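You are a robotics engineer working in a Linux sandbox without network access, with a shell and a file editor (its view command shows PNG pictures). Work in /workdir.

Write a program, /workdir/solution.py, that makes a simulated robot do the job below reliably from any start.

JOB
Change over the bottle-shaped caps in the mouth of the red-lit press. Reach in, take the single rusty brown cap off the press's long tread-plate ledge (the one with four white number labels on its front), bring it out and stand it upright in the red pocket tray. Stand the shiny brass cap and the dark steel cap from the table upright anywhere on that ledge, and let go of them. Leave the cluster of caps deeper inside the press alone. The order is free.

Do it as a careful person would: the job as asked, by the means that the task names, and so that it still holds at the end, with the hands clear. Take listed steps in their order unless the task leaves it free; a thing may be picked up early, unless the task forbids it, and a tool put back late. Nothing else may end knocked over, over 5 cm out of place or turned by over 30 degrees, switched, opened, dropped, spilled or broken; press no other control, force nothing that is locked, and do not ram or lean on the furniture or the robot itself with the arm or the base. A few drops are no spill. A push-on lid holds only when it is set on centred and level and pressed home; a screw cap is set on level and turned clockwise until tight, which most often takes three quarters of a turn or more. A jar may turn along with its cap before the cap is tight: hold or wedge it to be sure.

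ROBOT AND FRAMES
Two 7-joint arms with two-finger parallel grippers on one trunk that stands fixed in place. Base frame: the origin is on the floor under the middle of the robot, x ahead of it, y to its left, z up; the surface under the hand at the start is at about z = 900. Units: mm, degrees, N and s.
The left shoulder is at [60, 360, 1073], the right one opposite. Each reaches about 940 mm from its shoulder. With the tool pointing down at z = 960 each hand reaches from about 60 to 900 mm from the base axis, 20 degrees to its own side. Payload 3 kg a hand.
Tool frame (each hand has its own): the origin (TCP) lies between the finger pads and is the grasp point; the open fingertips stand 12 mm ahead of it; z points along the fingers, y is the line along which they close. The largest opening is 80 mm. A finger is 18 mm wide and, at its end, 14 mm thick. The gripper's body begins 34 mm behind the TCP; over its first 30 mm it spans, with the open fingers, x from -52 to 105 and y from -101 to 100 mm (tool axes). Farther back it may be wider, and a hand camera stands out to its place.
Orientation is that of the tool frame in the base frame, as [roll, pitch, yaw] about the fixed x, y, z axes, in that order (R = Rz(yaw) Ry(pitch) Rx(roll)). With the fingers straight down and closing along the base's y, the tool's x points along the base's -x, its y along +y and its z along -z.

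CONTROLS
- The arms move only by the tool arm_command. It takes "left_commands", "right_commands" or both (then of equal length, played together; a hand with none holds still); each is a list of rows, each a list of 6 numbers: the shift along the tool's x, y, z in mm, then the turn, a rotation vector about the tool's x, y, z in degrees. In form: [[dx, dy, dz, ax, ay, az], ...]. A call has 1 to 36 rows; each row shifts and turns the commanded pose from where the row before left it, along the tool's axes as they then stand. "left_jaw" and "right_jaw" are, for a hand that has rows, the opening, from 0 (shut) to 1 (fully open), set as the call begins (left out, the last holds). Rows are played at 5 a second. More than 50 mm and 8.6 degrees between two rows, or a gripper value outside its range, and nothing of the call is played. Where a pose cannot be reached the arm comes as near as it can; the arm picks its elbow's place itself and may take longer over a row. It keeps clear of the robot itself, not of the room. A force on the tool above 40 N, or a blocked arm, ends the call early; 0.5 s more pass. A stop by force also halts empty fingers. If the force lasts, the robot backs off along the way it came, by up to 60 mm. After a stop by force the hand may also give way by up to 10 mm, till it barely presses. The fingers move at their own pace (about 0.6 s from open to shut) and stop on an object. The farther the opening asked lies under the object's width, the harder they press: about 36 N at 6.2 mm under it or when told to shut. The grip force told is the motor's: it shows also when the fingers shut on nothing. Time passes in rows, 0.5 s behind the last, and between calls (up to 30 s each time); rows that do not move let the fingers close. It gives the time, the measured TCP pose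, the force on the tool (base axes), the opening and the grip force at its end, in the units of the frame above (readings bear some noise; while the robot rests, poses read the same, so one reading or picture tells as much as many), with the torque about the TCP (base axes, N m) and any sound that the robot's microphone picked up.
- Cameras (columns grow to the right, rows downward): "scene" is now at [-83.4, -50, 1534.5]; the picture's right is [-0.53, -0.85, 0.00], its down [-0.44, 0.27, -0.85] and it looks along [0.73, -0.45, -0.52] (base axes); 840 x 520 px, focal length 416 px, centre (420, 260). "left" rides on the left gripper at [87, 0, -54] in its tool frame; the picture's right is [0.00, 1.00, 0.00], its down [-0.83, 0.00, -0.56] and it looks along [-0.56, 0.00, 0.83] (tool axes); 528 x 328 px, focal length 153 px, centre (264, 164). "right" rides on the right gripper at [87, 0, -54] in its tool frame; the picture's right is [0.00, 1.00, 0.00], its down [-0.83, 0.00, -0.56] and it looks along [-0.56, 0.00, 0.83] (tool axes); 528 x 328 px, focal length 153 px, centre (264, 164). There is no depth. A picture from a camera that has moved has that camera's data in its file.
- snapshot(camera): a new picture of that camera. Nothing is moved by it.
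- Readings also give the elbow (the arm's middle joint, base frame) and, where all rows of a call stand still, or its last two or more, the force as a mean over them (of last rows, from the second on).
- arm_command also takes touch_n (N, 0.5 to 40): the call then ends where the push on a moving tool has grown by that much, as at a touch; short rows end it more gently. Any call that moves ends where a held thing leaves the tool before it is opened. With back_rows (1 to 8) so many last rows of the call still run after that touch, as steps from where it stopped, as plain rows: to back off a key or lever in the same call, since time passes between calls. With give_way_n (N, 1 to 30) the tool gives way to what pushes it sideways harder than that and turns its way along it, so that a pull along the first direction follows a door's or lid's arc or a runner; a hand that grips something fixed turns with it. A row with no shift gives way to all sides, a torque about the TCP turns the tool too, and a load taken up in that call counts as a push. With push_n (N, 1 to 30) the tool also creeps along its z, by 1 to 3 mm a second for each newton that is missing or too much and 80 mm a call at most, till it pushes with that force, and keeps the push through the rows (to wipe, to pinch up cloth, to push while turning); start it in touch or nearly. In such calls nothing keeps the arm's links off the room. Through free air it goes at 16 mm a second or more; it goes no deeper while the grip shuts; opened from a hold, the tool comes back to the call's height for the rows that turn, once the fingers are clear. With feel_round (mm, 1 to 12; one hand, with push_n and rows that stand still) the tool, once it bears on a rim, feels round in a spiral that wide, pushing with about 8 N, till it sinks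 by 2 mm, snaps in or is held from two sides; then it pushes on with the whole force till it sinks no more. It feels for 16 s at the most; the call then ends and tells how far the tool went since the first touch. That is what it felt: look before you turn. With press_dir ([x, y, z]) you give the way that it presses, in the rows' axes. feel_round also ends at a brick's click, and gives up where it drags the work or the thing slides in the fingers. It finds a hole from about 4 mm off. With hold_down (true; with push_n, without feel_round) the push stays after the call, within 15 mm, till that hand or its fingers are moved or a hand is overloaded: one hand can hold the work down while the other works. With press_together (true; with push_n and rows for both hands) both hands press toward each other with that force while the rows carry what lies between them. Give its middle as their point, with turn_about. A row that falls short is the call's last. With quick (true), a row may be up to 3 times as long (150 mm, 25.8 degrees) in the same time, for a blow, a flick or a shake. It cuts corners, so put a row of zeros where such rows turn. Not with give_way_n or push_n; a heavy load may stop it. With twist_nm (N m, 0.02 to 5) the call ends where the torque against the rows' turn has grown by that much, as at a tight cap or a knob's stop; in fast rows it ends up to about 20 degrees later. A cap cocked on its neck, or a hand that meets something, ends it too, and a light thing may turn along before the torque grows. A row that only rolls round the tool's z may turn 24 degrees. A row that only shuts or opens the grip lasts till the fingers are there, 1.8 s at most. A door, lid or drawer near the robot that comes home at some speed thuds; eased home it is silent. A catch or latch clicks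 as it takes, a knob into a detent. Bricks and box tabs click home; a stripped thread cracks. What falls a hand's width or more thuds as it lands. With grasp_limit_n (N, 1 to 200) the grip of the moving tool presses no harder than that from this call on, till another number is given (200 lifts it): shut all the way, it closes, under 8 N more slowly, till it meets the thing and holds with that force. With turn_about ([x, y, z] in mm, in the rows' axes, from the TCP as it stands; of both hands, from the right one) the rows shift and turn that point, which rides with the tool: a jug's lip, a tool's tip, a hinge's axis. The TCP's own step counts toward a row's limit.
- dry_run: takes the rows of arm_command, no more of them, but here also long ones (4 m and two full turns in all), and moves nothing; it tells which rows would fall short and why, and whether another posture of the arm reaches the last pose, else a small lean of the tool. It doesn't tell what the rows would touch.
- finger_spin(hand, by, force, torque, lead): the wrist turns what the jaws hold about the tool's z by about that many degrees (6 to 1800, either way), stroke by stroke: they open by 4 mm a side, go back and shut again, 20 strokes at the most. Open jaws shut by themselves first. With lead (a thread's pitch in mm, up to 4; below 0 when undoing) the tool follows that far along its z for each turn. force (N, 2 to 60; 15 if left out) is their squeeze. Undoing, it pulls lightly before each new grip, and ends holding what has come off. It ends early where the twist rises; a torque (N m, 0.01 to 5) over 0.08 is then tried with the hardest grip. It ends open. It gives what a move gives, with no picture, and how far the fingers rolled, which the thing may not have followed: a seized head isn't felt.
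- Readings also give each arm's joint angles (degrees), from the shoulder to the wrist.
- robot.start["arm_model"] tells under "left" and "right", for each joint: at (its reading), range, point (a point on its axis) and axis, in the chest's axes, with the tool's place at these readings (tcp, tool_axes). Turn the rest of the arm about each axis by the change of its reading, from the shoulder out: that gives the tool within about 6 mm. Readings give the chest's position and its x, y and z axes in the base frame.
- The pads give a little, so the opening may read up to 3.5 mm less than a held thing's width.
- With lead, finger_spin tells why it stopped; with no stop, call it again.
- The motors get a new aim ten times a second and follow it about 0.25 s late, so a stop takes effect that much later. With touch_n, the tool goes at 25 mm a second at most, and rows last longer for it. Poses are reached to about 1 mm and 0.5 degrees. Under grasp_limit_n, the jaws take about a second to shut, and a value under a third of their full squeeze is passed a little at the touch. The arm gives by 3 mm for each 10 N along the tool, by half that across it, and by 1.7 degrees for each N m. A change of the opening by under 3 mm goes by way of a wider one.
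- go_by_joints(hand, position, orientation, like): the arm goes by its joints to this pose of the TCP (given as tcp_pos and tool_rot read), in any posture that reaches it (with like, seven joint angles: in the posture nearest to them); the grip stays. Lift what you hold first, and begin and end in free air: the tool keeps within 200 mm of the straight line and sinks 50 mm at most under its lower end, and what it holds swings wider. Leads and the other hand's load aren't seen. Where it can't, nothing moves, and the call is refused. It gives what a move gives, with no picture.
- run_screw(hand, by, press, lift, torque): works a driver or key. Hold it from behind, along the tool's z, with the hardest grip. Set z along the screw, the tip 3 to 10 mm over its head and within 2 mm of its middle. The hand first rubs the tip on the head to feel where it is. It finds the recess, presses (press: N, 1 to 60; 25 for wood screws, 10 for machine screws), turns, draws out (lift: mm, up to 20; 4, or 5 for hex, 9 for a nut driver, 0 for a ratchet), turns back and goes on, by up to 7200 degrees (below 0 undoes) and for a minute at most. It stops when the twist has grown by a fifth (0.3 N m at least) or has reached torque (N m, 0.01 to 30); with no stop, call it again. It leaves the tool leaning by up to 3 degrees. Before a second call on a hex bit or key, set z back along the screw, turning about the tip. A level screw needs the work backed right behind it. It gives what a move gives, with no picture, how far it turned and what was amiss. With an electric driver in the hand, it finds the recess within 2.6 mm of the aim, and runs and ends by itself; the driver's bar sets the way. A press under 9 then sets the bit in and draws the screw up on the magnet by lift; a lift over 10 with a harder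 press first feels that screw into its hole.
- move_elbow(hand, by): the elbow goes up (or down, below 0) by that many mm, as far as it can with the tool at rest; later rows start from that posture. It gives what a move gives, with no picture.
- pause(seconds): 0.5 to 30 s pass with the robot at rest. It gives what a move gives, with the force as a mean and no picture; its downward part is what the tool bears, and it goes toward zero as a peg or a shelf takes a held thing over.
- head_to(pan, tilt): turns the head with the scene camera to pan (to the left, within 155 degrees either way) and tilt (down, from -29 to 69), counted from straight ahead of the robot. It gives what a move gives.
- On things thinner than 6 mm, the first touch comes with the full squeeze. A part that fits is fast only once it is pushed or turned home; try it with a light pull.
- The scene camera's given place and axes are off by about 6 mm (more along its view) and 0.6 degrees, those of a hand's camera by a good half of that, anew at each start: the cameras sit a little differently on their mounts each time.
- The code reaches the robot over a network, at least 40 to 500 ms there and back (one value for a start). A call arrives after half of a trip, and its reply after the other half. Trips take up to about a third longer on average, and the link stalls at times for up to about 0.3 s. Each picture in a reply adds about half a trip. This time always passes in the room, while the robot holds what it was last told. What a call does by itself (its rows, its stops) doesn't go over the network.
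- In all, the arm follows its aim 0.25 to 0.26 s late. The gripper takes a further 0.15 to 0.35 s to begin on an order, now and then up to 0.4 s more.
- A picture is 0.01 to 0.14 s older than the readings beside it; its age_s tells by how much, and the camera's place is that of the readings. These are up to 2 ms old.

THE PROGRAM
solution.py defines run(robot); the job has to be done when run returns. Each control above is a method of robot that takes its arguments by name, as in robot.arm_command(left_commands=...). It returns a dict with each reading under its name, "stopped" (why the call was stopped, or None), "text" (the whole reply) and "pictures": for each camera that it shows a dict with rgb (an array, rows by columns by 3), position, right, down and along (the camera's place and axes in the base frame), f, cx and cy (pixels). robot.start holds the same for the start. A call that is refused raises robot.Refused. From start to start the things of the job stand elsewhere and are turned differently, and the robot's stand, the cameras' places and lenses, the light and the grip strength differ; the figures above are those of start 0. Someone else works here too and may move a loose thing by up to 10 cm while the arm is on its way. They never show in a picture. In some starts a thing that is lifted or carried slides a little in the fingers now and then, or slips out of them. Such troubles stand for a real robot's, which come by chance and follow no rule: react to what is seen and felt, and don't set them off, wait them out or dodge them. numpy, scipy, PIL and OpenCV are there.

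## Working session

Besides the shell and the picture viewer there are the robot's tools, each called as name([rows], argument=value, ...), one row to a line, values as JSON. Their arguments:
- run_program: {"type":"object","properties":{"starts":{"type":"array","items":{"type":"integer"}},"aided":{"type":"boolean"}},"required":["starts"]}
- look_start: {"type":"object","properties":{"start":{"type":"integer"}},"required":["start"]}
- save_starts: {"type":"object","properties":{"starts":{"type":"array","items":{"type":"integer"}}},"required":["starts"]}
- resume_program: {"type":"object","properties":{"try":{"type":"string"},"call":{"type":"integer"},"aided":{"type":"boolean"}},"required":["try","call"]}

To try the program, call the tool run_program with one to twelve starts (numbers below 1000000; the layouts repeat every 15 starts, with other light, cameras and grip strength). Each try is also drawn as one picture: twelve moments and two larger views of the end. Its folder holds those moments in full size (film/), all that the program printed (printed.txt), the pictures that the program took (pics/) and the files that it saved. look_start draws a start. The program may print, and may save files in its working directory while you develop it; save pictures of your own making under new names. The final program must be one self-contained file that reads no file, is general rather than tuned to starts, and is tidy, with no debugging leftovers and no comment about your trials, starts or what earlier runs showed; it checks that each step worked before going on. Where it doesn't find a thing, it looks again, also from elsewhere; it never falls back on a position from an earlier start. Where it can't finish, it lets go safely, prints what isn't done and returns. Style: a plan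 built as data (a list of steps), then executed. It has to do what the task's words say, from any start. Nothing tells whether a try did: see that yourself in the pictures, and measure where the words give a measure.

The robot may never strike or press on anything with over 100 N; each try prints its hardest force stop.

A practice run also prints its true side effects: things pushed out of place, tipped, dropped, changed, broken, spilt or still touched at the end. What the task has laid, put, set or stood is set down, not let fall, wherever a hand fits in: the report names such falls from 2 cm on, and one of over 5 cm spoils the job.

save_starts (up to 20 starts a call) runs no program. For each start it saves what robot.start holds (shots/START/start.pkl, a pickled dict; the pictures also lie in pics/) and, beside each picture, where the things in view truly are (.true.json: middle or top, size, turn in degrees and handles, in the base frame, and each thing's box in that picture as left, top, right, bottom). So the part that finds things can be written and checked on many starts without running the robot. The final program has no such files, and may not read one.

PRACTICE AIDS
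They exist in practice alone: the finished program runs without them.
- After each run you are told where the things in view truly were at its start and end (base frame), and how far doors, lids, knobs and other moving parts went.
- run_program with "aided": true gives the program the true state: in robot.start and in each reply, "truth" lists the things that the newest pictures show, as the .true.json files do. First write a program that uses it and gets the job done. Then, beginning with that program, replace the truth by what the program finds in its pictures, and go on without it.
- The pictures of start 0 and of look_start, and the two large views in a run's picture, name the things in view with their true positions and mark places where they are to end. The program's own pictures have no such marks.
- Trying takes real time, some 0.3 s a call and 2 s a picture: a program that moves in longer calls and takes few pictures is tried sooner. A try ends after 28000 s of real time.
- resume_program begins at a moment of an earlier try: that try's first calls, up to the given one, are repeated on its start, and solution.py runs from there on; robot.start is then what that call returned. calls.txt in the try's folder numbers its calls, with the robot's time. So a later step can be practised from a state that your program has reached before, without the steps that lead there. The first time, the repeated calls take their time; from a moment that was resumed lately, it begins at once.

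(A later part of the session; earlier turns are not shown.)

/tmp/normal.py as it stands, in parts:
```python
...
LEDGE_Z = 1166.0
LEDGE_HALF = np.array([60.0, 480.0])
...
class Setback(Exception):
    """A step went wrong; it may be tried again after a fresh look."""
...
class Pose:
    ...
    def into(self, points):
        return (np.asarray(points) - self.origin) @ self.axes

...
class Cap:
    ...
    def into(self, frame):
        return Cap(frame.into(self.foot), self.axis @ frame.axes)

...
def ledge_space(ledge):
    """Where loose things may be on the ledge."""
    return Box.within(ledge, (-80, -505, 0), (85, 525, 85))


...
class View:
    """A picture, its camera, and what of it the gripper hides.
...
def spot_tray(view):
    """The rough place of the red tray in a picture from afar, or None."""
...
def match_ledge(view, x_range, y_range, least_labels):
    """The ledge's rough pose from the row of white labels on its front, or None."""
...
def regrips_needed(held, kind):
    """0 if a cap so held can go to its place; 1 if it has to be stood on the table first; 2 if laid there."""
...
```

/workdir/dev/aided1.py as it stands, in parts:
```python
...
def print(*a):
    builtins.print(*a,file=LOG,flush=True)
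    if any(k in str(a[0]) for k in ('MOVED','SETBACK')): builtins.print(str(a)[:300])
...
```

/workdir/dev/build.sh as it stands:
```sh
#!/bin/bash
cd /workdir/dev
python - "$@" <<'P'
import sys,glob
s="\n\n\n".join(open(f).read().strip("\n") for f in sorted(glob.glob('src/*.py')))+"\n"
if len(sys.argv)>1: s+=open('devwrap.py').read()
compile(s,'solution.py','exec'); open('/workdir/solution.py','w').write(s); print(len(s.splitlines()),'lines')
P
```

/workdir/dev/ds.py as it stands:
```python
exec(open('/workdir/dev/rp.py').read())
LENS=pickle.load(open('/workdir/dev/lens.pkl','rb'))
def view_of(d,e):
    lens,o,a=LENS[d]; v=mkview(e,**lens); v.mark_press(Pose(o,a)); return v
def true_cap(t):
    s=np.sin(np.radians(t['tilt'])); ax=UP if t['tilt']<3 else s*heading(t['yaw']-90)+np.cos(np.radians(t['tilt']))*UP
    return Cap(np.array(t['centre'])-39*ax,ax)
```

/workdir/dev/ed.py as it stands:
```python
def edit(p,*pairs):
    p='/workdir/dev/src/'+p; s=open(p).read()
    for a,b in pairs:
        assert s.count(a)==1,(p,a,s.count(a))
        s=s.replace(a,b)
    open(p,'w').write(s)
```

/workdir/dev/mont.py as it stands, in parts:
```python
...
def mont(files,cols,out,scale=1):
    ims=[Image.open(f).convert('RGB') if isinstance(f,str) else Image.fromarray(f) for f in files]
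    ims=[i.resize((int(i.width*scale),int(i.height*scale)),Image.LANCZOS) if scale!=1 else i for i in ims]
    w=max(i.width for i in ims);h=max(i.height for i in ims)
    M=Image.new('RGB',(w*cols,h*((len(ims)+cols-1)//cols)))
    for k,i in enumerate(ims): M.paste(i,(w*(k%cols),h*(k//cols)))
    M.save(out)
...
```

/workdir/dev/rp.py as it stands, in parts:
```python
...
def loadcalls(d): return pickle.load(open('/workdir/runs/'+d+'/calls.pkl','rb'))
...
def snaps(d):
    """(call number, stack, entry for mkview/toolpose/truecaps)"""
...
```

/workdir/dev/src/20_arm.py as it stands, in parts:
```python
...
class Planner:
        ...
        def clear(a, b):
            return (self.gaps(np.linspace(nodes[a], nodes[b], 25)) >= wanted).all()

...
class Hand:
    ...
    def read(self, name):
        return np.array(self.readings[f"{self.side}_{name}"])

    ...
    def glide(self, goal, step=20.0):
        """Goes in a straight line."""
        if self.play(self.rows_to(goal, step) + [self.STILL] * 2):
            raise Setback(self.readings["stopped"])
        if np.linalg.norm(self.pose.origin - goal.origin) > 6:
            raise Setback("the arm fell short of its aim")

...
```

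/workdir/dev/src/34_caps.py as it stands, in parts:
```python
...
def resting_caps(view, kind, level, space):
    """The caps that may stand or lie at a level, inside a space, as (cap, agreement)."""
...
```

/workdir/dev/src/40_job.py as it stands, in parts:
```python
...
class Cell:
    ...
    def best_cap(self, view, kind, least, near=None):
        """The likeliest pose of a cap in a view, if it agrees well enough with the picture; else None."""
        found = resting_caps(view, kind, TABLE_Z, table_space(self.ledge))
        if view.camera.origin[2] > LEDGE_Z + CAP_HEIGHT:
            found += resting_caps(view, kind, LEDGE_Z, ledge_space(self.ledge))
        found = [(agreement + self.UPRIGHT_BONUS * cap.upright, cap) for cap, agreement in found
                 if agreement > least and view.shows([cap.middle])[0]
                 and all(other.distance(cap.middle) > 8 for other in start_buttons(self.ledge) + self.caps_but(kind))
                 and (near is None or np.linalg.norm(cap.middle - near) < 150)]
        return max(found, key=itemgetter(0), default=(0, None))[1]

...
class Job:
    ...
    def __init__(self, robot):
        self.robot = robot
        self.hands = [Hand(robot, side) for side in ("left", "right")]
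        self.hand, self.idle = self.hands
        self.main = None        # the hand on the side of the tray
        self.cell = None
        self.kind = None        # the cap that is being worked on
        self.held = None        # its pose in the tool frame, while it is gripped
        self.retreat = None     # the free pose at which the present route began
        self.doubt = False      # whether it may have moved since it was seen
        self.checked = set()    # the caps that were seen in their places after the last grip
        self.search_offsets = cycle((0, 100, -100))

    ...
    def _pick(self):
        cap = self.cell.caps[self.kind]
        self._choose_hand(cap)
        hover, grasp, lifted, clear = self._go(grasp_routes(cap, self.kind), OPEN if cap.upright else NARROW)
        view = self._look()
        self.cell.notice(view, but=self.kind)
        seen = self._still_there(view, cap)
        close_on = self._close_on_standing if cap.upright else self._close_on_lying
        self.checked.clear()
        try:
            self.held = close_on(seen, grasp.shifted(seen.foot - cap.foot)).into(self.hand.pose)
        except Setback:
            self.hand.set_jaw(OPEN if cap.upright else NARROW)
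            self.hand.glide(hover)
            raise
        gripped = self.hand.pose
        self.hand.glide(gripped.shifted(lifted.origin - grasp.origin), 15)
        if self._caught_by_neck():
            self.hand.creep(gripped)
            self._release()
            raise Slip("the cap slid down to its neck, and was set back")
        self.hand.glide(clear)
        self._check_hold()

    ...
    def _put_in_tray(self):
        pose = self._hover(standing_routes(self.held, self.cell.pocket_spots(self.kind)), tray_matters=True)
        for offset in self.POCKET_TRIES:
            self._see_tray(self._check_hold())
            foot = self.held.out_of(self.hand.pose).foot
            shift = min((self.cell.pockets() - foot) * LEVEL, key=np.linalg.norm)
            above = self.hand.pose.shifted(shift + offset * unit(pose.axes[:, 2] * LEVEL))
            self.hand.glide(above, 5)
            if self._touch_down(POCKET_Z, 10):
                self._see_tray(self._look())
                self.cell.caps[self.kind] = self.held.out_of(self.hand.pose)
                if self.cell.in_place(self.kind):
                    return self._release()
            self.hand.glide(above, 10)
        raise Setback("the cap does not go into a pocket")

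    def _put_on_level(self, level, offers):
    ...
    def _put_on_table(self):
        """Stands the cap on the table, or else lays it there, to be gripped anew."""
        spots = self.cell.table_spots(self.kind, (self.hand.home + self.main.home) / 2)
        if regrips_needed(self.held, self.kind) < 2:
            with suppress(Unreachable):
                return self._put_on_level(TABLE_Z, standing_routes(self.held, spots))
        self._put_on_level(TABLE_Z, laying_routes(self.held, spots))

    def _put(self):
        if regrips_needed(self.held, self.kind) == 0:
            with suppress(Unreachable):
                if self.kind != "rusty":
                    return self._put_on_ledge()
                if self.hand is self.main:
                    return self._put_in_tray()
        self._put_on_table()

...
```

```bash
cd /workdir/dev; python - <<'P'
exec(open('/workdir/dev/ed.py').read())
edit('40_job.py',
("""            found += resting_caps(view, kind, LEDGE_Z, ledge_space(self.ledge))
""","""            found += [(cap, agreement) for cap, agreement in resting_caps(view, kind, LEDGE_Z, ledge_space(self.ledge))
                      if abs(self.ledge.into(cap.middle)[0]) < LEDGE_HALF[0] + 8]
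"""),
("""        self.retreat = None     # the free pose""","""        self.misses = 0         # how often it has failed to come to rest from this grip
        self.retreat = None     # the free pose"""),
("""        self.checked.clear()
        try:""","""        self.checked.clear()
        self.misses = 0
        try:"""),
("""            self.hand.glide(above, 10)
        raise Setback("the cap does not go into a pocket")""","""            self.hand.glide(above, 10)
        self.misses += 1
        raise Setback("the cap does not go into a pocket")"""),
("""            self.hand.glide(above, 10)
            raise Setback("the cap did not come""","""            self.hand.glide(above, 10)
            self.misses += 1
            raise Setback("the cap did not come"""),
("""        if regrips_needed(self.held, self.kind) < 2:
""","""        if regrips_needed(self.held, self.kind) < 2 and self.misses < 2:
"""),
("""        if regrips_needed(self.held, self.kind) == 0:
""","""        if regrips_needed(self.held, self.kind) == 0 and not self.misses:
"""))
P
./build.sh dev; python t19.py
```

```text
1718 lines
10 008_start7 96 steel tilt 90 err [1. 3. 0.] ang 0 inc 0 agree 0.93 at [-154.   -6. -248.]
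11 008_start7 123 steel tilt 90 err [1. 3. 0.] ang 0 inc 0 agree 0.73 at [-229.   39. -248.]
15 008_start7 252 rusty tilt 0 err [ 1.  1. -6.] ang 0 inc 0 agree 0.92 at [-535. -392. -221.]
16 009_start6 122 rusty tilt 0 err [-0. -1. -6.] ang 0 inc 0 agree 0.92 at [-557. -395. -221.]
18 009_start7 61 rusty tilt 90 err [-4.  2.  0.] ang 1 inc 0 agree 0.9 at [  35. -317.   18.]
47 011_start29 202 rusty tilt 0 err [-0.  0. -6.] ang 0 inc 0 agree 0.95 at [-454. -392. -221.]
52 011_start36 204 steel tilt 90 err [-5. -1.  5.] ang 8 inc 8 agree 0.91 at [  -6. -273.   18.]
57 011_start36 318 rusty tilt 0 err [-1. -0. -6.] ang 0 inc 0 agree 0.94 at [-556. -391. -221.]
61 011_start7 36 rusty tilt 81 err [ 3. -0. -5.] ang 12 inc 9 agree 0.91 at [ -36. -323.   23.]
67 011_start7 202 steel tilt 90 err [1. 4. 0.] ang 2 inc 0 agree 0.94 at [-111.  276. -248.]
72 012_start7 159 rusty tilt 0 err [ 1.  1. -6.] ang 0 inc 0 agree 0.93 at [-536. -390. -221.]
77 013_start112 95 steel tilt 0 err [ 1. -0.  0.] ang 0 inc 0 agree 0.72 at [-532.  171. -227.]
90 013_start116 269 brass tilt 76 err [ 4. -2. -9.] ang 14 inc 14 agree 0.9 at [-399.  -90. -239.]
1.0031683444976807
```

run_program(starts=[120,121,122,123,124,125,126,127,128,129,130,131], aided=true)

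```text
start 120: the program ran to its end; ended at 305 s after 162 calls; force stops 0; side effects: none; picture: runs/014_start120/film.png
truly, at the start (base frame, mm): rusty cap middle [953.0, -471.0, 1205.0], turned -89.0 degrees; pocket tray middle [415.0, -480.0, 915.0], turned -90.0 degrees; brass master cap middle [376.0, -324.0, 939.0], turned 42.0 degrees; tread plate ledge top [905.0, -150.0, 1166.0], turned -90.0 degrees; stock steel cap middle [418.0, -185.0, 939.0], turned 136.0 degrees
truly, at the end (base frame, mm): rusty cap middle [444.0, -544.0, 945.0], turned 93.0 degrees; pocket tray middle [415.0, -480.0, 915.0], turned -90.0 degrees; brass master cap middle [888.0, -501.0, 1205.0], turned -152.0 degrees; tread plate ledge top [905.0, -150.0, 1166.0], turned -90.0 degrees; stock steel cap middle [884.0, -351.0, 1205.0], turned -73.0 degrees; right start button middle [535.0, -405.0, 962.0], slid to -0.0 (shut 0.0, open 4.0); scouring sponge middle [595.0, -260.0, 916.0]; pocket tray middle [613.0, -610.0, 915.0], turned -93.0 degrees
truly, parts that move: right start button slides from 0 (shut) to 4 (open) mm: -0 at the start, -0 to -0 on the way, -0 at the end; parts scale tare button slides from 0 (shut) to 2 (open) mm: -0 at the start, -0 to -0 on the way, -0 at the end; right pin carriage slides from 0 (shut) to 485 (open) mm: 215 at the start, 215 to 215 on the way, 215 at the end; right press ram slides from 0 (shut) to 92 (open) mm: 0.1 at the start, 0.1 to 0.1 on the way, 0.1 at the end; left start button slides from 0 (shut) to 4 (open) mm: -0 at the start, -0 to -0 on the way, -0 at the end
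stand the brass cap on the ledge: the fingers are empty
stand the brass cap on the ledge: the cap is not where it was
All three caps stand in their places.
cpu 35 clock 305.0

start 121: the program ran to its end; ended at 521 s after 268 calls; force stops 0; side effects: cap stock tipped; picture: runs/014_start121/film.png
truly, at the start (base frame, mm): rusty cap middle [892.0, -364.0, 1205.0], turned -46.0 degrees; pocket tray middle [317.0, -380.0, 915.0], turned -90.0 degrees; brass master cap middle [322.0, -202.0, 939.0], turned 148.0 degrees; tread plate ledge top [905.0, -50.0, 1166.0], turned -90.0 degrees; stock steel cap middle [347.0, 22.0, 939.0], turned 49.0 degrees; right start button middle [535.0, -305.0, 962.0], slid to -0.0 (shut 0.0, open 4.0)
truly, at the end (base frame, mm): rusty cap middle [348.0, -442.0, 945.0], turned 149.0 degrees; pocket tray middle [317.0, -380.0, 915.0], turned -90.0 degrees; brass master cap middle [883.0, -351.0, 1205.0], turned -96.0 degrees; tread plate ledge top [905.0, -50.0, 1166.0], turned -90.0 degrees; stock steel cap middle [927.0, -645.0, 934.0], turned -172.0 degrees; right start button middle [535.0, -305.0, 962.0], slid to -0.0 (shut 0.0, open 4.0); pocket tray middle [515.0, -510.0, 915.0], turned -93.0 degrees; scouring sponge middle [497.0, -160.0, 916.0]
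truly, parts that move: right start button slides from 0 (shut) to 4 (open) mm: -0 at the start, -0 to -0 on the way, -0 at the end; gauge plunger slides from 0 (shut) to 32 (open) mm: -0 at the start, -0 to -0 on the way, -0 at the end; parts scale tare button slides from 0 (shut) to 2 (open) mm: -0 at the start, -0 to -0 on the way, -0 at the end; right pin carriage slides from 0 (shut) to 485 (open) mm: 215 at the start, 215 to 215 on the way, 215 at the end; left start button slides from 0 (shut) to 4 (open) mm: -0 at the start, -0 to -0 on the way, -0 at the end
stand the steel cap on the ledge: the fingers are empty
stand the steel cap on the ledge: the fingers are empty
stand the steel cap on the ledge: the fingers did not close on the cap's body
stand the steel cap on the ledge: the arm finds no way there
stand the steel cap on the ledge: the arm finds no way there
stand the steel cap on the ledge: the arm finds no way there
stand the steel cap on the ledge: the arm finds no way there
check the steel cap: the arm finds no way there
check the steel cap: the arm finds no way there
check the steel cap: the arm finds no way there
check the steel cap: the arm finds no way there
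check the steel cap: the arm finds no way there
check the steel cap: the arm finds no way there
Not done: the steel cap is not known to stand on the ledge
cpu 124 clock 521.4

start 122: the program ran to its end; ended at 518 s after 311 calls; force stops 0; side effects: none; picture: runs/014_start122/film.png
truly, at the start (base frame, mm): rusty cap middle [817.0, -343.0, 1205.0], turned -140.0 degrees; pocket tray middle [252.0, -330.0, 915.0], turned -90.0 degrees; brass master cap middle [268.0, -116.0, 939.0], turned 3.0 degrees; tread plate ledge top [855.0, 0.0, 1166.0], turned -90.0 degrees; stock steel cap middle [288.0, 16.0, 939.0], turned 164.0 degrees; right start button middle [485.0, -255.0, 962.0], slid to -0.0 (shut 0.0, open 4.0)
truly, at the end (base frame, mm): rusty cap middle [284.0, -393.0, 945.0], turned 36.0 degrees; pocket tray middle [252.0, -330.0, 915.0], turned -90.0 degrees; brass master cap middle [839.0, -204.0, 1205.0], turned -56.0 degrees; tread plate ledge top [855.0, 0.0, 1166.0], turned -90.0 degrees; stock steel cap middle [837.0, -352.0, 1205.0], turned -144.0 degrees; right start button middle [485.0, -255.0, 962.0], slid to -0.0 (shut 0.0, open 4.0); pocket tray middle [450.0, -460.0, 915.0], turned -93.0 degrees; scouring sponge middle [431.0, -85.0, 916.0]
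truly, parts that move: right start button slides from 0 (shut) to 4 (open) mm: -0 at the start, -0 to -0 on the way, -0 at the end; gauge plunger slides from 0 (shut) to 32 (open) mm: -0 at the start, -0 to -0 on the way, -0 at the end; parts scale tare button slides from 0 (shut) to 2 (open) mm: -0 at the start, -0 to -0 on the way, -0 at the end; right pin carriage slides from 0 (shut) to 485 (open) mm: 215 at the start, 215 to 215 on the way, 215 at the end; left start button slides from 0 (shut) to 4 (open) mm: -0 at the start, -0 to -0 on the way, -0 at the end; right press ram slides from 0 (shut) to 92 (open) mm: 0.1 at the start, 0.1 to 0.1 on the way, 0.1 at the end
stand the steel cap on the ledge: the fingers are empty
stand the steel cap on the ledge: the fingers met something beside the cap
stand the steel cap on the ledge: the fingers met something beside the cap
stand the steel cap on the ledge: the fingers are empty
stand the steel cap on the ledge: the fingers are empty
stand the steel cap on the ledge: the fingers are empty
stand the brass cap on the ledge: the fingers are empty
stand the brass cap on the ledge: the fingers are empty
All three caps stand in their places.
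cpu 80 clock 517.9

start 123: the program ran to its end; ended at 183 s after 108 calls; force stops 0; side effects: none; picture: runs/014_start123/film.png
truly, at the start (base frame, mm): rusty cap middle [880.0, -410.0, 1205.0], turned -14.0 degrees; pocket tray middle [346.0, -430.0, 915.0], turned -90.0 degrees; brass master cap middle [311.0, -165.0, 939.0], turned -63.0 degrees; tread plate ledge top [855.0, -100.0, 1166.0], turned -90.0 degrees; stock steel cap middle [354.0, -22.0, 939.0], turned -49.0 degrees; right start button middle [485.0, -355.0, 962.0], slid to -0.0 (shut 0.0, open 4.0); left start button middle [485.0, 155.0, 962.0], slid to -0.0 (shut 0.0, open 4.0)
truly, at the end (base frame, mm): rusty cap middle [378.0, -494.0, 945.0], turned -153.0 degrees; pocket tray middle [346.0, -430.0, 915.0], turned -90.0 degrees; brass master cap middle [835.0, -198.0, 1205.0], turned 77.0 degrees; tread plate ledge top [855.0, -100.0, 1166.0], turned -90.0 degrees; stock steel cap middle [834.0, -347.0, 1205.0], turned 161.0 degrees; right start button middle [485.0, -355.0, 962.0], slid to -0.0 (shut 0.0, open 4.0); scouring sponge middle [526.0, -210.0, 916.0]; pocket tray middle [544.0, -560.0, 915.0], turned -93.0 degrees
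truly, parts that move: right start button slides from 0 (shut) to 4 (open) mm: -0 at the start, -0 to -0 on the way, -0 at the end; left start button slides from 0 (shut) to 4 (open) mm: -0 at the start, -0 to -0 on the way, -0 at the end; parts scale tare button slides from 0 (shut) to 2 (open) mm: -0 at the start, -0 to -0 on the way, -0 at the end; right pin carriage slides from 0 (shut) to 485 (open) mm: 215 at the start, 215 to 215 on the way, 215 at the end; right press ram slides from 0 (shut) to 92 (open) mm: 0.1 at the start, 0.1 to 0.1 on the way, 0.1 at the end; inner right press ram slides from 0 (shut) to 92 (open) mm: 0.1 at the start, 0.1 to 0.1 on the way, 0.1 at the end
All three caps stand in their places.
cpu 23 clock 183.1

start 124: the program ran to its end; ended at 360 s after 204 calls; force stops 0; side effects: none; picture: runs/014_start124/film.png
truly, at the start (base frame, mm): rusty cap middle [895.0, -418.0, 1205.0], turned -116.0 degrees; pocket tray middle [287.0, -430.0, 915.0], turned -90.0 degrees; brass master cap middle [283.0, -273.0, 939.0], turned -45.0 degrees; tread plate ledge top [855.0, -100.0, 1166.0], turned -90.0 degrees; stock steel cap middle [320.0, -11.0, 939.0], turned -152.0 degrees; right start button middle [485.0, -355.0, 962.0], slid to -0.0 (shut 0.0, open 4.0); left start button middle [485.0, 155.0, 962.0], slid to -0.0 (shut 0.0, open 4.0)
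truly, at the end (base frame, mm): rusty cap middle [319.0, -494.0, 945.0], turned 131.0 degrees; pocket tray middle [287.0, -430.0, 915.0], turned -90.0 degrees; brass master cap middle [838.0, -199.0, 1205.0], turned 46.0 degrees; tread plate ledge top [855.0, -100.0, 1166.0], turned -90.0 degrees; stock steel cap middle [835.0, -352.0, 1205.0], turned -108.0 degrees; right start button middle [485.0, -355.0, 962.0], slid to -0.0 (shut 0.0, open 4.0); scouring sponge middle [467.0, -210.0, 916.0]; pocket tray middle [485.0, -560.0, 915.0], turned -93.0 degrees
truly, parts that move: right start button slides from 0 (shut) to 4 (open) mm: -0 at the start, -0 to -0 on the way, -0 at the end; left start button slides from 0 (shut) to 4 (open) mm: -0 at the start, -0 to -0 on the way, -0 at the end; parts scale tare button slides from 0 (shut) to 2 (open) mm: -0 at the start, -0 to -0 on the way, -0 at the end; right pin carriage slides from 0 (shut) to 485 (open) mm: 215 at the start, 215 to 215 on the way, 215 at the end; right press ram slides from 0 (shut) to 92 (open) mm: 0.1 at the start, 0.1 to 0.1 on the way, 0.1 at the end; gauge plunger slides from 0 (shut) to 32 (open) mm: -0 at the start, -0 to -0 on the way, -0 at the end; inner right press ram slides from 0 (shut) to 92 (open) mm: 0.1 at the start, 0.1 to 0.1 on the way, 0.1 at the end
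stand the rusty cap in the tray: the fingers are empty
stand the steel cap on the ledge: the cap slid down to its neck, and was set back
stand the brass cap on the ledge: the cap slid down to its neck, and was set back
stand the brass cap on the ledge: the cap slid down to its neck, and was set back
All three caps stand in their places.
cpu 47 clock 359.6

start 125: the program ran to its end; ended at 51 s after 35 calls; force stops 0; side effects: none; picture: runs/014_start125/film.png
truly, at the start (base frame, mm): rusty cap middle [829.0, -411.0, 1205.0], turned 97.0 degrees; pocket tray middle [363.0, -430.0, 915.0], turned -90.0 degrees; brass master cap middle [365.0, -223.0, 939.0], turned 78.0 degrees; tread plate ledge top [855.0, -100.0, 1166.0], turned -90.0 degrees; stock steel cap middle [388.0, -112.0, 939.0], turned 34.0 degrees; right start button middle [485.0, -355.0, 962.0], slid to -0.0 (shut 0.0, open 4.0)
truly, at the end (base frame, mm): rusty cap middle [829.0, -411.0, 1205.0], turned 97.0 degrees; pocket tray middle [363.0, -430.0, 915.0], turned -90.0 degrees; brass master cap middle [365.0, -223.0, 939.0], turned 78.0 degrees; tread plate ledge top [855.0, -100.0, 1166.0], turned -90.0 degrees; stock steel cap middle [388.0, -112.0, 939.0], turned 34.0 degrees
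truly, parts that move: right start button slides from 0 (shut) to 4 (open) mm: -0 at the start, -0 to -0 on the way, -0 at the end
find the tray and the ledge: the tray or the ledge is not to be seen
find the tray and the ledge: the tray or the ledge is not to be seen
Not done: the rusty cap is not known to stand in the tray; the brass cap is not known to stand on the ledge; the steel cap is not known to stand on the ledge
cpu 7 clock 51.3

start 126: the program ran to its end; ended at 997 s after 505 calls; force stops 0; side effects: none; picture: runs/014_start126/film.png
truly, at the start (base frame, mm): rusty cap middle [905.0, 313.0, 1205.0], turned -112.0 degrees; pocket tray middle [316.0, 320.0, 915.0], turned -90.0 degrees; brass master cap middle [298.0, 488.0, 939.0], turned 33.0 degrees; tread plate ledge top [905.0, 650.0, 1166.0], turned -90.0 degrees; stock steel cap middle [339.0, 584.0, 939.0], turned -177.0 degrees; gauge plunger middle [295.0, -90.0, 1152.0], slid to -0.0 (shut 0.0, open 32.0)
truly, at the end (base frame, mm): rusty cap middle [348.0, 256.0, 945.0], turned -174.0 degrees; pocket tray middle [316.0, 320.0, 915.0], turned -90.0 degrees; brass master cap middle [884.0, 501.0, 1205.0], turned 67.0 degrees; tread plate ledge top [905.0, 650.0, 1166.0], turned -90.0 degrees; stock steel cap middle [884.0, 350.0, 1205.0], turned -31.0 degrees; right start button middle [535.0, 395.0, 962.0], slid to -0.0 (shut 0.0, open 4.0); scouring sponge middle [496.0, 540.0, 916.0]; pocket tray middle [514.0, 190.0, 915.0], turned -93.0 degrees
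truly, parts that move: gauge plunger slides from 0 (shut) to 32 (open) mm: -0 at the start, -0 to -0 on the way, -0 at the end; right start button slides from 0 (shut) to 4 (open) mm: -0 at the start, -0 to -0 on the way, -0 at the end; parts scale tare button slides from 0 (shut) to 2 (open) mm: -0 at the start, -0 to -0 on the way, -0 at the end; right pin carriage slides from 0 (shut) to 485 (open) mm: 215 at the start, 215 to 215 on the way, 215 at the end; right press ram slides from 0 (shut) to 92 (open) mm: 0.1 at the start, 0.1 to 0.1 on the way, 0.1 at the end; left start button slides from 0 (shut) to 4 (open) mm: -0 at the start, -0 to -0 on the way, -0 at the end; inner right press ram slides from 0 (shut) to 92 (open) mm: 0.1 at the start, 0.1 to 0.1 on the way, 0.1 at the end
stand the rusty cap in the tray: the fingers are empty
stand the rusty cap in the tray: the fingers are empty
stand the rusty cap in the tray: the fingers met something beside the cap
stand the rusty cap in the tray: the cap is not where it was
stand the rusty cap in the tray: the fingers are empty
stand the rusty cap in the tray: the cap is not where it was
stand the rusty cap in the tray: the fingers are empty
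stand the brass cap on the ledge: the fingers are empty
stand the brass cap on the ledge: the cap did not come to rest where it should
stand the brass cap on the ledge: the fingers are empty
stand the brass cap on the ledge: the fingers are empty
stand the brass cap on the ledge: the fingers are empty
stand the brass cap on the ledge: the fingers are empty
All three caps stand in their places.
cpu 116 clock 997.3

start 127: the program ran to its end; ended at 179 s after 113 calls; force stops 0; side effects: none; picture: runs/014_start127/film.png
truly, at the start (base frame, mm): rusty cap middle [872.0, -483.0, 1205.0], turned -59.0 degrees; pocket tray middle [289.0, -480.0, 915.0], turned -90.0 degrees; brass master cap middle [290.0, -297.0, 939.0], turned 167.0 degrees; tread plate ledge top [855.0, -150.0, 1166.0], turned -90.0 degrees; stock steel cap middle [321.0, 18.0, 939.0], turned 143.0 degrees; left start button middle [485.0, 105.0, 962.0], slid to -0.0 (shut 0.0, open 4.0); right start button middle [485.0, -405.0, 962.0], slid to -0.0 (shut 0.0, open 4.0)
truly, at the end (base frame, mm): rusty cap middle [320.0, -545.0, 945.0], turned 101.0 degrees; pocket tray middle [289.0, -480.0, 915.0], turned -90.0 degrees; brass master cap middle [833.0, -197.0, 1205.0], turned -63.0 degrees; tread plate ledge top [855.0, -150.0, 1166.0], turned -90.0 degrees; stock steel cap middle [834.0, -348.0, 1205.0], turned 152.0 degrees; right start button middle [485.0, -405.0, 962.0], slid to -0.0 (shut 0.0, open 4.0); scouring sponge middle [469.0, -260.0, 916.0]; pocket tray middle [487.0, -610.0, 915.0], turned -93.0 degrees
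truly, parts that move: left start button slides from 0 (shut) to 4 (open) mm: -0 at the start, -0 to -0 on the way, -0 at the end; right start button slides from 0 (shut) to 4 (open) mm: -0 at the start, -0 to -0 on the way, -0 at the end; gauge plunger slides from 0 (shut) to 32 (open) mm: -0 at the start, -0 to -0 on the way, -0 at the end; parts scale tare button slides from 0 (shut) to 2 (open) mm: -0 at the start, -0 to -0 on the way, -0 at the end; right pin carriage slides from 0 (shut) to 485 (open) mm: 215 at the start, 215 to 215 on the way, 215 at the end; right press ram slides from 0 (shut) to 92 (open) mm: 0.1 at the start, 0.1 to 0.1 on the way, 0.1 at the end; inner right press ram slides from 0 (shut) to 92 (open) mm: 0.1 at the start, 0.1 to 0.1 on the way, 0.1 at the end
All three caps stand in their places.
cpu 24 clock 179.1

start 128: the program ran to its end; ended at 202 s after 115 calls; force stops 0; side effects: none; picture: runs/014_start128/film.png
truly, at the start (base frame, mm): rusty cap middle [917.0, -368.0, 1205.0], turned -128.0 degrees; pocket tray middle [296.0, -380.0, 915.0], turned -90.0 degrees; brass master cap middle [292.0, -161.0, 939.0], turned -10.0 degrees; tread plate ledge top [905.0, -50.0, 1166.0], turned -90.0 degrees; stock steel cap middle [329.0, 158.0, 939.0], turned -79.0 degrees; gauge plunger middle [295.0, -790.0, 1152.0], slid to -0.0 (shut 0.0, open 32.0)
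truly, at the end (base frame, mm): rusty cap middle [327.0, -445.0, 945.0], turned 81.0 degrees; pocket tray middle [296.0, -380.0, 915.0], turned -90.0 degrees; brass master cap middle [883.0, -202.0, 1205.0], turned 121.0 degrees; tread plate ledge top [905.0, -50.0, 1166.0], turned -90.0 degrees; stock steel cap middle [884.0, -349.0, 1205.0], turned -70.0 degrees; right start button middle [535.0, -305.0, 962.0], slid to -0.0 (shut 0.0, open 4.0); pocket tray middle [494.0, -510.0, 915.0], turned -93.0 degrees; scouring sponge middle [476.0, -160.0, 916.0]
truly, parts that move: gauge plunger slides from 0 (shut) to 32 (open) mm: -0 at the start, -0 to -0 on the way, -0 at the end; right start button slides from 0 (shut) to 4 (open) mm: -0 at the start, -0 to -0 on the way, -0 at the end; parts scale tare button slides from 0 (shut) to 2 (open) mm: -0 at the start, -0 to -0 on the way, -0 at the end; right pin carriage slides from 0 (shut) to 485 (open) mm: 215 at the start, 215 to 215 on the way, 215 at the end; right press ram slides from 0 (shut) to 92 (open) mm: 0.1 at the start, 0.1 to 0.1 on the way, 0.1 at the end; left start button slides from 0 (shut) to 4 (open) mm: -0 at the start, -0 to -0 on the way, -0 at the end; inner right press ram slides from 0 (shut) to 92 (open) mm: 0.1 at the start, 0.1 to 0.1 on the way, 0.1 at the end
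All three caps stand in their places.
cpu 24 clock 201.8

start 129: the program ran to its end; ended at 387 s after 197 calls; force stops 0; side effects: none; picture: runs/014_start129/film.png
truly, at the start (base frame, mm): rusty cap middle [868.0, -413.0, 1205.0], turned 14.0 degrees; pocket tray middle [338.0, -424.0, 915.0], turned 65.0 degrees; brass master cap middle [342.0, -233.0, 939.0], turned -124.0 degrees; tread plate ledge top [855.0, -100.0, 1166.0], turned -90.0 degrees; stock steel cap middle [360.0, -116.0, 939.0], turned -139.0 degrees
truly, at the end (base frame, mm): rusty cap middle [340.0, -497.0, 945.0], turned -179.0 degrees; pocket tray middle [338.0, -424.0, 915.0], turned 65.0 degrees; brass master cap middle [836.0, -198.0, 1205.0], turned -173.0 degrees; tread plate ledge top [855.0, -100.0, 1166.0], turned -90.0 degrees; stock steel cap middle [834.0, -348.0, 1205.0], turned 38.0 degrees; right start button middle [485.0, -355.0, 962.0], slid to -0.0 (shut 0.0, open 4.0); scouring sponge middle [540.0, -206.0, 916.0]; pocket tray middle [549.0, -560.0, 915.0], turned -93.0 degrees
truly, parts that move: right start button slides from 0 (shut) to 4 (open) mm: -0 at the start, -0 to -0 on the way, -0 at the end; gauge plunger slides from 0 (shut) to 32 (open) mm: -0 at the start, -0 to -0 on the way, -0 at the end; parts scale tare button slides from 0 (shut) to 2 (open) mm: -0 at the start, -0 to -0 on the way, -0 at the end; right pin carriage slides from 0 (shut) to 485 (open) mm: 215 at the start, 215 to 215 on the way, 215 at the end; right press ram slides from 0 (shut) to 92 (open) mm: 0.1 at the start, 0.1 to 0.1 on the way, 0.1 at the end; left start button slides from 0 (shut) to 4 (open) mm: -0 at the start, -0 to -0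 on the way, -0 at the end; inner right press ram slides from 0 (shut) to 92 (open) mm: 0.1 at the start, 0.1 to 0.1 on the way, 0.1 at the end
stand the brass cap on the ledge: the fingers are empty
stand the brass cap on the ledge: the fingers are empty
stand the brass cap on the ledge: the fingers are empty
All three caps stand in their places.
cpu 45 clock 386.4

start 130: the program ran to its end; ended at 653 s after 359 calls; force stops 0; side effects: none; picture: runs/014_start130/film.png
truly, at the start (base frame, mm): rusty cap middle [835.0, -330.0, 1205.0], turned -90.0 degrees; pocket tray middle [279.0, -330.0, 915.0], turned -90.0 degrees; brass master cap middle [267.0, -120.0, 939.0], turned -131.0 degrees; tread plate ledge top [855.0, 0.0, 1166.0], turned -90.0 degrees; stock steel cap middle [311.0, 36.0, 939.0], turned 28.0 degrees; right start button middle [485.0, -255.0, 962.0], slid to -0.0 (shut 0.0, open 4.0)
truly, at the end (base frame, mm): rusty cap middle [308.0, -396.0, 945.0], turned 106.0 degrees; pocket tray middle [279.0, -330.0, 915.0], turned -90.0 degrees; brass master cap middle [835.0, -196.0, 1205.0], turned 18.0 degrees; tread plate ledge top [855.0, 0.0, 1166.0], turned -90.0 degrees; stock steel cap middle [835.0, -345.0, 1205.0], turned -108.0 degrees; right start button middle [485.0, -255.0, 962.0], slid to -0.0 (shut 0.0, open 4.0); pocket tray middle [471.0, -466.0, 915.0], turned -92.0 degrees; scouring sponge middle [459.0, -110.0, 916.0]
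truly, parts that move: right start button slides from 0 (shut) to 4 (open) mm: -0 at the start, -0 to -0 on the way, -0 at the end; parts scale tare button slides from 0 (shut) to 2 (open) mm: -0 at the start, -0 to -0 on the way, -0 at the end; right pin carriage slides from 0 (shut) to 485 (open) mm: 215 at the start, 215 to 215 on the way, 215 at the end; right press ram slides from 0 (shut) to 92 (open) mm: 0.1 at the start, 0.1 to 0.1 on the way, 0.1 at the end; left start button slides from 0 (shut) to 4 (open) mm: -0 at the start, -0 to -0 on the way, -0 at the end
stand the brass cap on the ledge: the fingers are empty
stand the brass cap on the ledge: the cap is not where it was
stand the brass cap on the ledge: the fingers are empty
stand the brass cap on the ledge: the fingers are empty
stand the brass cap on the ledge: the fingers are empty
stand the brass cap on the ledge: the fingers are empty
stand the brass cap on the ledge: the fingers are empty
stand the brass cap on the ledge: the fingers are empty
All three caps stand in their places.
cpu 79 clock 652.8

start 131: the program ran to its end; ended at 426 s after 211 calls; force stops 0; side effects: none; picture: runs/014_start131/film.png
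truly, at the start (base frame, mm): rusty cap middle [912.0, -269.0, 1205.0], turned 47.0 degrees; pocket tray middle [282.0, -280.0, 915.0], turned -90.0 degrees; brass master cap middle [278.0, -72.0, 939.0], turned -82.0 degrees; tread plate ledge top [905.0, 50.0, 1166.0], turned -90.0 degrees; stock steel cap middle [302.0, 102.0, 939.0], turned 37.0 degrees
truly, at the end (base frame, mm): rusty cap middle [358.0, -361.0, 945.0], turned -104.0 degrees; pocket tray middle [326.0, -361.0, 915.0], turned -88.0 degrees; brass master cap middle [884.0, -197.0, 1205.0], turned 36.0 degrees; tread plate ledge top [905.0, 50.0, 1166.0], turned -90.0 degrees; stock steel cap middle [885.0, -348.0, 1205.0], turned 39.0 degrees; right start button middle [535.0, -205.0, 962.0], slid to -0.0 (shut 0.0, open 4.0); pocket tray middle [480.0, -410.0, 915.0], turned -93.0 degrees; gauge plunger middle [295.0, -690.0, 1152.0], slid to -0.0 (shut 0.0, open 32.0); scouring sponge middle [462.0, -60.0, 916.0]
truly, parts that move: gauge plunger slides from 0 (shut) to 32 (open) mm: -0 at the start, -0 to -0 on the way, -0 at the end; right start button slides from 0 (shut) to 4 (open) mm: -0 at the start, -0 to -0 on the way, -0 at the end; parts scale tare button slides from 0 (shut) to 2 (open) mm: -0 at the start, -0 to -0 on the way, -0 at the end; right pin carriage slides from 0 (shut) to 485 (open) mm: 215 at the start, 215 to 215 on the way, 215 at the end; left start button slides from 0 (shut) to 4 (open) mm: -0 at the start, -0 to -0 on the way, -0 at the end
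stand the steel cap on the ledge: the fingers are empty
stand the steel cap on the ledge: the cap slid down to its neck, and was set back
All three caps stand in their places.
cpu 45 clock 426.2
```

```bash
cd /workdir/dev; python drops.py 014_start121 014_start122 014_start126 014_start129 014_start130 2>&1 | cut -c1-230
```

```text
014_start121
  29 rusty tilt 0 mid [-5.  0.  3.] tooltilt 45 w 36.3 -> released 29s z 951
  58 stock tilt 0 mid [-4.  0.  5.] tooltilt 45 w 36.9 -> [slid@63 [-42. -63. 216.] tilt 90] LOST 8.8s go_ at ledge+ [-376.  -24.  -16.]
       landed at ledge+ [-344.  -12.] z 918.0 tilt 90 yaw 77.0
  83 stock tilt 90 mid [-7.  0.  9.] tooltilt 28 w 36.9 -> [slid@89 [-244.  185.  226.] tilt 69] LOST 11.1s go_ at ledge+ [-114. -301.  136.]
       landed at ledge+ [   2. -572.] z 934.0 tilt 90 yaw -148.0
  118 stock tilt 90 mid [10. 24. 46.] tooltilt 60 w 0.0 -> LOST 0.0s arm at ledge+ [ -14. -560. -218.]
       landed at ledge+ [  22. -595.] z 934.0 tilt 90 yaw -172.0
  173 brass tilt 0 mid [-5. -0.  5.] tooltilt 45 w 36.7 -> released 23s z 1212
014_start122
  29 rusty tilt 0 mid [-5.  0.  3.] tooltilt 45 w 35.9 -> released 27s z 951
  56 stock tilt 0 mid [-4. -0.  5.] tooltilt 45 w 36.0 -> [slid@62 [-75. 113. 244.] tilt 72] [slid@63 [-207.  186.  -21.] tilt 90] LOST 12.8s go_ at ledge+ [-136. -241.  133.]
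       landed at ledge+ [-410. -193.] z 918.0 tilt 90 yaw -101.0
  112 stock tilt 90 mid [-2. -1. 19.] tooltilt 20 w 34.3 -> [slid@113 [-10.  -3.  16.] tilt 90] LOST 1.2s arm at ledge+ [-423. -192. -211.]
       landed at ledge+ [-420. -190.] z 918.0 tilt 90 yaw -127.0
  132 stock tilt 90 mid [-0. -1. 17.] tooltilt 20 w 34.8 -> [slid@133 [-8.  1. 19.] tilt 90] LOST 1.2s arm at ledge+ [-430. -180. -211.]
       landed at ledge+ [-429. -185.] z 918.0 tilt 90 yaw -161.0
  151 stock tilt 90 mid [-14.   0.   8.] tooltilt 24 w 36.3 -> [slid@161 [-9.  1.  1.] tilt 90] released 18s z 931
  185 stock tilt 90 mid [5. 0. 9.] tooltilt 48 w 36.6 -> [slid@190 [138. -83. 418.] tilt 90] LOST 9.0s go_ at ledge+ [-205. -225.  205.]
       landed at ledge+ [-195. -161.] z 918.0 tilt 90 yaw 35.0
  210 stock tilt 90 mid [ 0. -0. 10.] tooltilt 48 w 36.6 -> released 22s z 1215
  233 brass tilt 0 mid [-4. -0.  4.] tooltilt 45 w 36.4 -> [slid@238 [205. -25. 263.] tilt 127] LOST 8.7s go_ at ledge+ [-272. -100.   46.]
       landed at ledge+ [-128. -493.] z 918.0 tilt 90 yaw 34.0
  257 brass tilt 90 mid [ 1.  0. 11.] tooltilt 48 w 36.4 -> [slid@262 [-332.  105.  158.] tilt 90] LOST 8.4s go_ at ledge+ [-290. -373.   95.]
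       landed at ledge+ [-239. -203.] z 918.0 tilt 90 yaw 14.0
  284 brass tilt 90 mid [ 0.  0. 10.] tooltilt 52 w 36.9 -> [slid@289 [-2.  0.  9.] tilt 28] released 20s z 1219
014_start126
  27 rusty tilt 0 mid [-5. -0.  4.] tooltilt 45 w 36.8 -> [slid@33 [155. 229. 283.] tilt 90] LOST 11.2s go_ at ledge+ [-328. -428.   23.]
       landed at ledge+ [-161. -192.] z 918.0 tilt 90 yaw -14.0
  51 rusty tilt 90 mid [-1. -0. 10.] tooltilt 52 w 36.7 -> [slid@56 [-174. -113.   61.] tilt 90] LOST 9.3s go_ at ledge+ [-278. -205.  -48.]
       landed at ledge+ [-259. -294.] z 918.0 tilt 90 yaw 148.0
  96 rusty tilt 90 mid [-17.  -1.  -4.] tooltilt 20 w 36.5 -> released 22s z 920
  128 rusty tilt 90 mid [-16.  -0.   6.] tooltilt 0 w 36.7 -> [slid@129 [12.  3. 42.] tilt 90] LOST 2.2s arm at ledge+ [-292.   37. -200.]
       landed at ledge+ [-287.   38.] z 918.0 tilt 90 yaw 70.0
  151 rusty tilt 90 mid [-14.   0.   5.] tooltilt 0 w 36.5 -> released 21s z 923
  183 rusty tilt 90 mid [-6. -0. 10.] tooltilt 28 w 36.8 -> [slid@184 [17.  3. 39.] tilt 90] LOST 2.1s arm at ledge+ [-430.   78. -199.]
       landed at ledge+ [-444.   76.] z 918.0 tilt 90 yaw 90.0
  209 rusty tilt 90 mid [-4.  0. 10.] tooltilt 28 w 36.7 -> released 29s z 955
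  237 stock tilt 0 mid [-4. -0.  4.] tooltilt 45 w 36.2 -> released 26s z 1212
  262 brass tilt 0 mid [-4.  1.  4.] tooltilt 45 w 35.3 -> [slid@267 [-47. 131. 204.] tilt 90] LOST 8.8s go_ at ledge+ [-465.  -36.   -3.]
       landed at ledge+ [-480.   19.] z 918.0 tilt 90 yaw -37.0
  285 brass tilt 90 mid [ 0.  1. 11.] tooltilt 48 w 36.8 -> [slid@295 [23. -1. 25.] tilt 0] [slid@297 [1. 0. 3.] tilt 30] [slid@298 [-103.  183.  222.] tilt 90] LOST 23.8s go_ at ledge+ [-329.   57.   23.]
       landed at ledge+ [-143.   42.] z 918.0 tilt 90 yaw -88.0
  318 brass tilt 90 mid [-16.  -0.   8.] tooltilt 4 w 36.7 -> released 20s z 925
  347 brass tilt 90 mid [-8. -1.  7.] tooltilt 12 w 36.7 -> released 27s z 949
  370 brass tilt 0 mid [-4. -0.  5.] tooltilt 45 w 36.6 -> [slid@376 [-46. -29. 240.] tilt 61] LOST 11.7s go_ at ledge+ [-154.  -84.  120.]
       landed at ledge+ [-109.  -88.] z 918.0 tilt 90 yaw -44.0
  398 brass tilt 90 mid [ 1.  0. 12.] tooltilt 48 w 36.5 -> [slid@403 [-186.   18.  315.] tilt 90] LOST 8.9s go_ at ledge+ [-237. -138.  108.]
       landed at ledge+ [-142.  -65.] z 918.0 tilt 90 yaw 136.0
  424 brass tilt 90 mid [-7. -0. 11.] tooltilt 28 w 36.5 -> [slid@432 [-402.  175.   40.] tilt 90] LOST 17.2s go_ at ledge+ [-117. -150.  136.]
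       landed at ledge+ [-261. -343.] z 918.0 tilt 90 yaw 103.0
  457 brass tilt 90 mid [-8. -0.  8.] tooltilt 12 w 36.8 -> released 25s z 949
  479 brass tilt 0 mid [-5. -0.  4.] tooltilt 45 w 36.6 -> released 25s z 1211
014_start129
  31 rusty tilt 0 mid [-5. -0.  4.] tooltilt 45 w 37.0 -> [slid@37 [2. 0. 3.] tilt 39] released 34s z 954
  60 stock tilt 0 mid [-4.  0.  5.] tooltilt 45 w 36.1 -> released 28s z 1212
  85 brass tilt 0 mid [-3.  0.  5.] tooltilt 45 w 36.7 -> [slid@91 [-463. -101.  100.] tilt 90] LOST 12.7s go_ at ledge+ [-95. -96. 149.]
       landed at ledge+ [-357.   13.] z 918.0 tilt 90 yaw -115.0
  109 brass tilt 90 mid [-5. -0. 11.] tooltilt 28 w 36.8 -> [slid@110 [ 5. 44. 45.] tilt 90] LOST 1.8s arm at ledge+ [-348.   10. -198.]
       landed at ledge+ [-393.  -22.] z 918.0 tilt 90 yaw -132.0
  129 brass tilt 90 mid [-8.  0.  9.] tooltilt 12 w 36.9 -> [slid@131 [ 23.   4. 134.] tilt 90] LOST 4.0s arm at ledge+ [-373.  -41. -105.]
       landed at ledge+ [-388.  -34.] z 918.0 tilt 90 yaw -166.0
  150 brass tilt 90 mid [-8.  0.  9.] tooltilt 12 w 36.9 -> released 24s z 949
  172 brass tilt 0 mid [-4. -1.  4.] tooltilt 45 w 36.1 -> released 26s z 1211
014_start130
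  30 rusty tilt 0 mid [-6.  0.  2.] tooltilt 45 w 36.9 -> released 30s z 950
  59 stock tilt 0 mid [-4. -0.  4.] tooltilt 45 w 35.8 -> released 27s z 1211
  85 brass tilt 0 mid [-3.  1.  4.] tooltilt 45 w 37.1 -> [slid@91 [-417.  140.  145.] tilt 90] LOST 12.0s go_ at ledge+ [ -91. -197.  155.]
       landed at ledge+ [-282. -339.] z 918.0 tilt 90 yaw -61.0
  110 brass tilt 90 mid [ 9. -0. 12.] tooltilt 30 w 35.5 -> [slid@123 [0. 6. 1.] tilt 90] released 27s z 925
  144 brass tilt 90 mid [-10.   0.   7.] tooltilt 12 w 36.8 -> [slid@151 [-86.  34. -16.] tilt 90] LOST 14.5s go_ at ledge+ [-531.   64. -156.]
       landed at ledge+ [-556.  100.] z 918.0 tilt 90 yaw -140.0
  176 brass tilt 90 mid [-8. -0.  7.] tooltilt 12 w 36.8 -> [slid@181 [-85.  -8.  -3.] tilt 90] LOST 11.1s go_ at ledge+ [-458.   17. -157.]
       landed at ledge+ [-445.    5.] z 918.0 tilt 90 yaw -125.0
  199 brass tilt 90 mid [-8.  0.  8.] tooltilt 12 w 36.9 -> [slid@200 [ 0. -3. 44.] tilt 90] LOST 2.1s arm at ledge+ [-437.    1. -199.]
       landed at ledge+ [-450.   14.] z 918.0 tilt 90 yaw -126.0
  220 brass tilt 90 mid [-8. -0.  8.] tooltilt 12 w 36.9 -> [slid@221 [-4. -2. 45.] tilt 90] LOST 1.6s arm at ledge+ [-442.   10. -199.]
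       landed at ledge+ [-459.   25.] z 918.0 tilt 90 yaw -124.0
  242 brass tilt 90 mid [-8. -0.  9.] tooltilt 12 w 36.9 -> released 23s z 949
  264 brass tilt 0 mid [-3. -0.  5.] tooltilt 45 w 35.8 -> [slid@266 [-60. -57. 129.] tilt 90] LOST 3.8s arm at ledge+ [-522.   25. -109.]
       landed at ledge+ [-497.  -47.] z 918.0 tilt 90 yaw -125.0
  286 brass tilt 90 mid [-10.   0.   8.] tooltilt 12 w 36.8 -> released 22s z 950
  308 brass tilt 0 mid [-4. -0.  6.] tooltilt 45 w 36.6 -> [slid@313 [ 31.  34. 248.] tilt 148] LOST 8.9s go_ at ledge+ [-291.  -20.   47.]
       landed at ledge+ [-182. -322.] z 918.0 tilt 90 yaw -132.0
  333 brass tilt 90 mid [-7.  0. 10.] tooltilt 28 w 36.8 -> released 26s z 1218
```

```bash
cd /workdir/dev; python - <<'P'
exec(open('/workdir/dev/rp.py').read())
start,calls=loadcalls('014_start125')
V=[View(start['pictures']['scene'])]+[View(e['pictures']['scene']) for n,st,e in snaps('014_start125')][:7]
for v in V:
    t=spot_tray(v); l=match_ledge(v,(650,1150),(-900,1100),4); l3=match_ledge(v,(650,1150),(-900,1100),3)
    print(t and t.origin.round(), l and l.origin, l3 and l3.origin)
mont([np.uint8(v.rgb) for v in V[:4]],2,'/tmp/a.png',0.9)
P
```

```text
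[ 381. -445.  900.] None [ 880. -100. 1166.]
[ 381. -446.  900.] None [ 880. -100. 1166.]
[ 378. -442.  900.] None [ 880. -380. 1166.]
None None [ 880.  -90. 1166.]
[ 385. -443.  900.] None [ 880.  -90. 1166.]
[ 388. -435.  900.] None [ 890.  -90. 1166.]
[ 379. -438.  900.] None None
None None None
```

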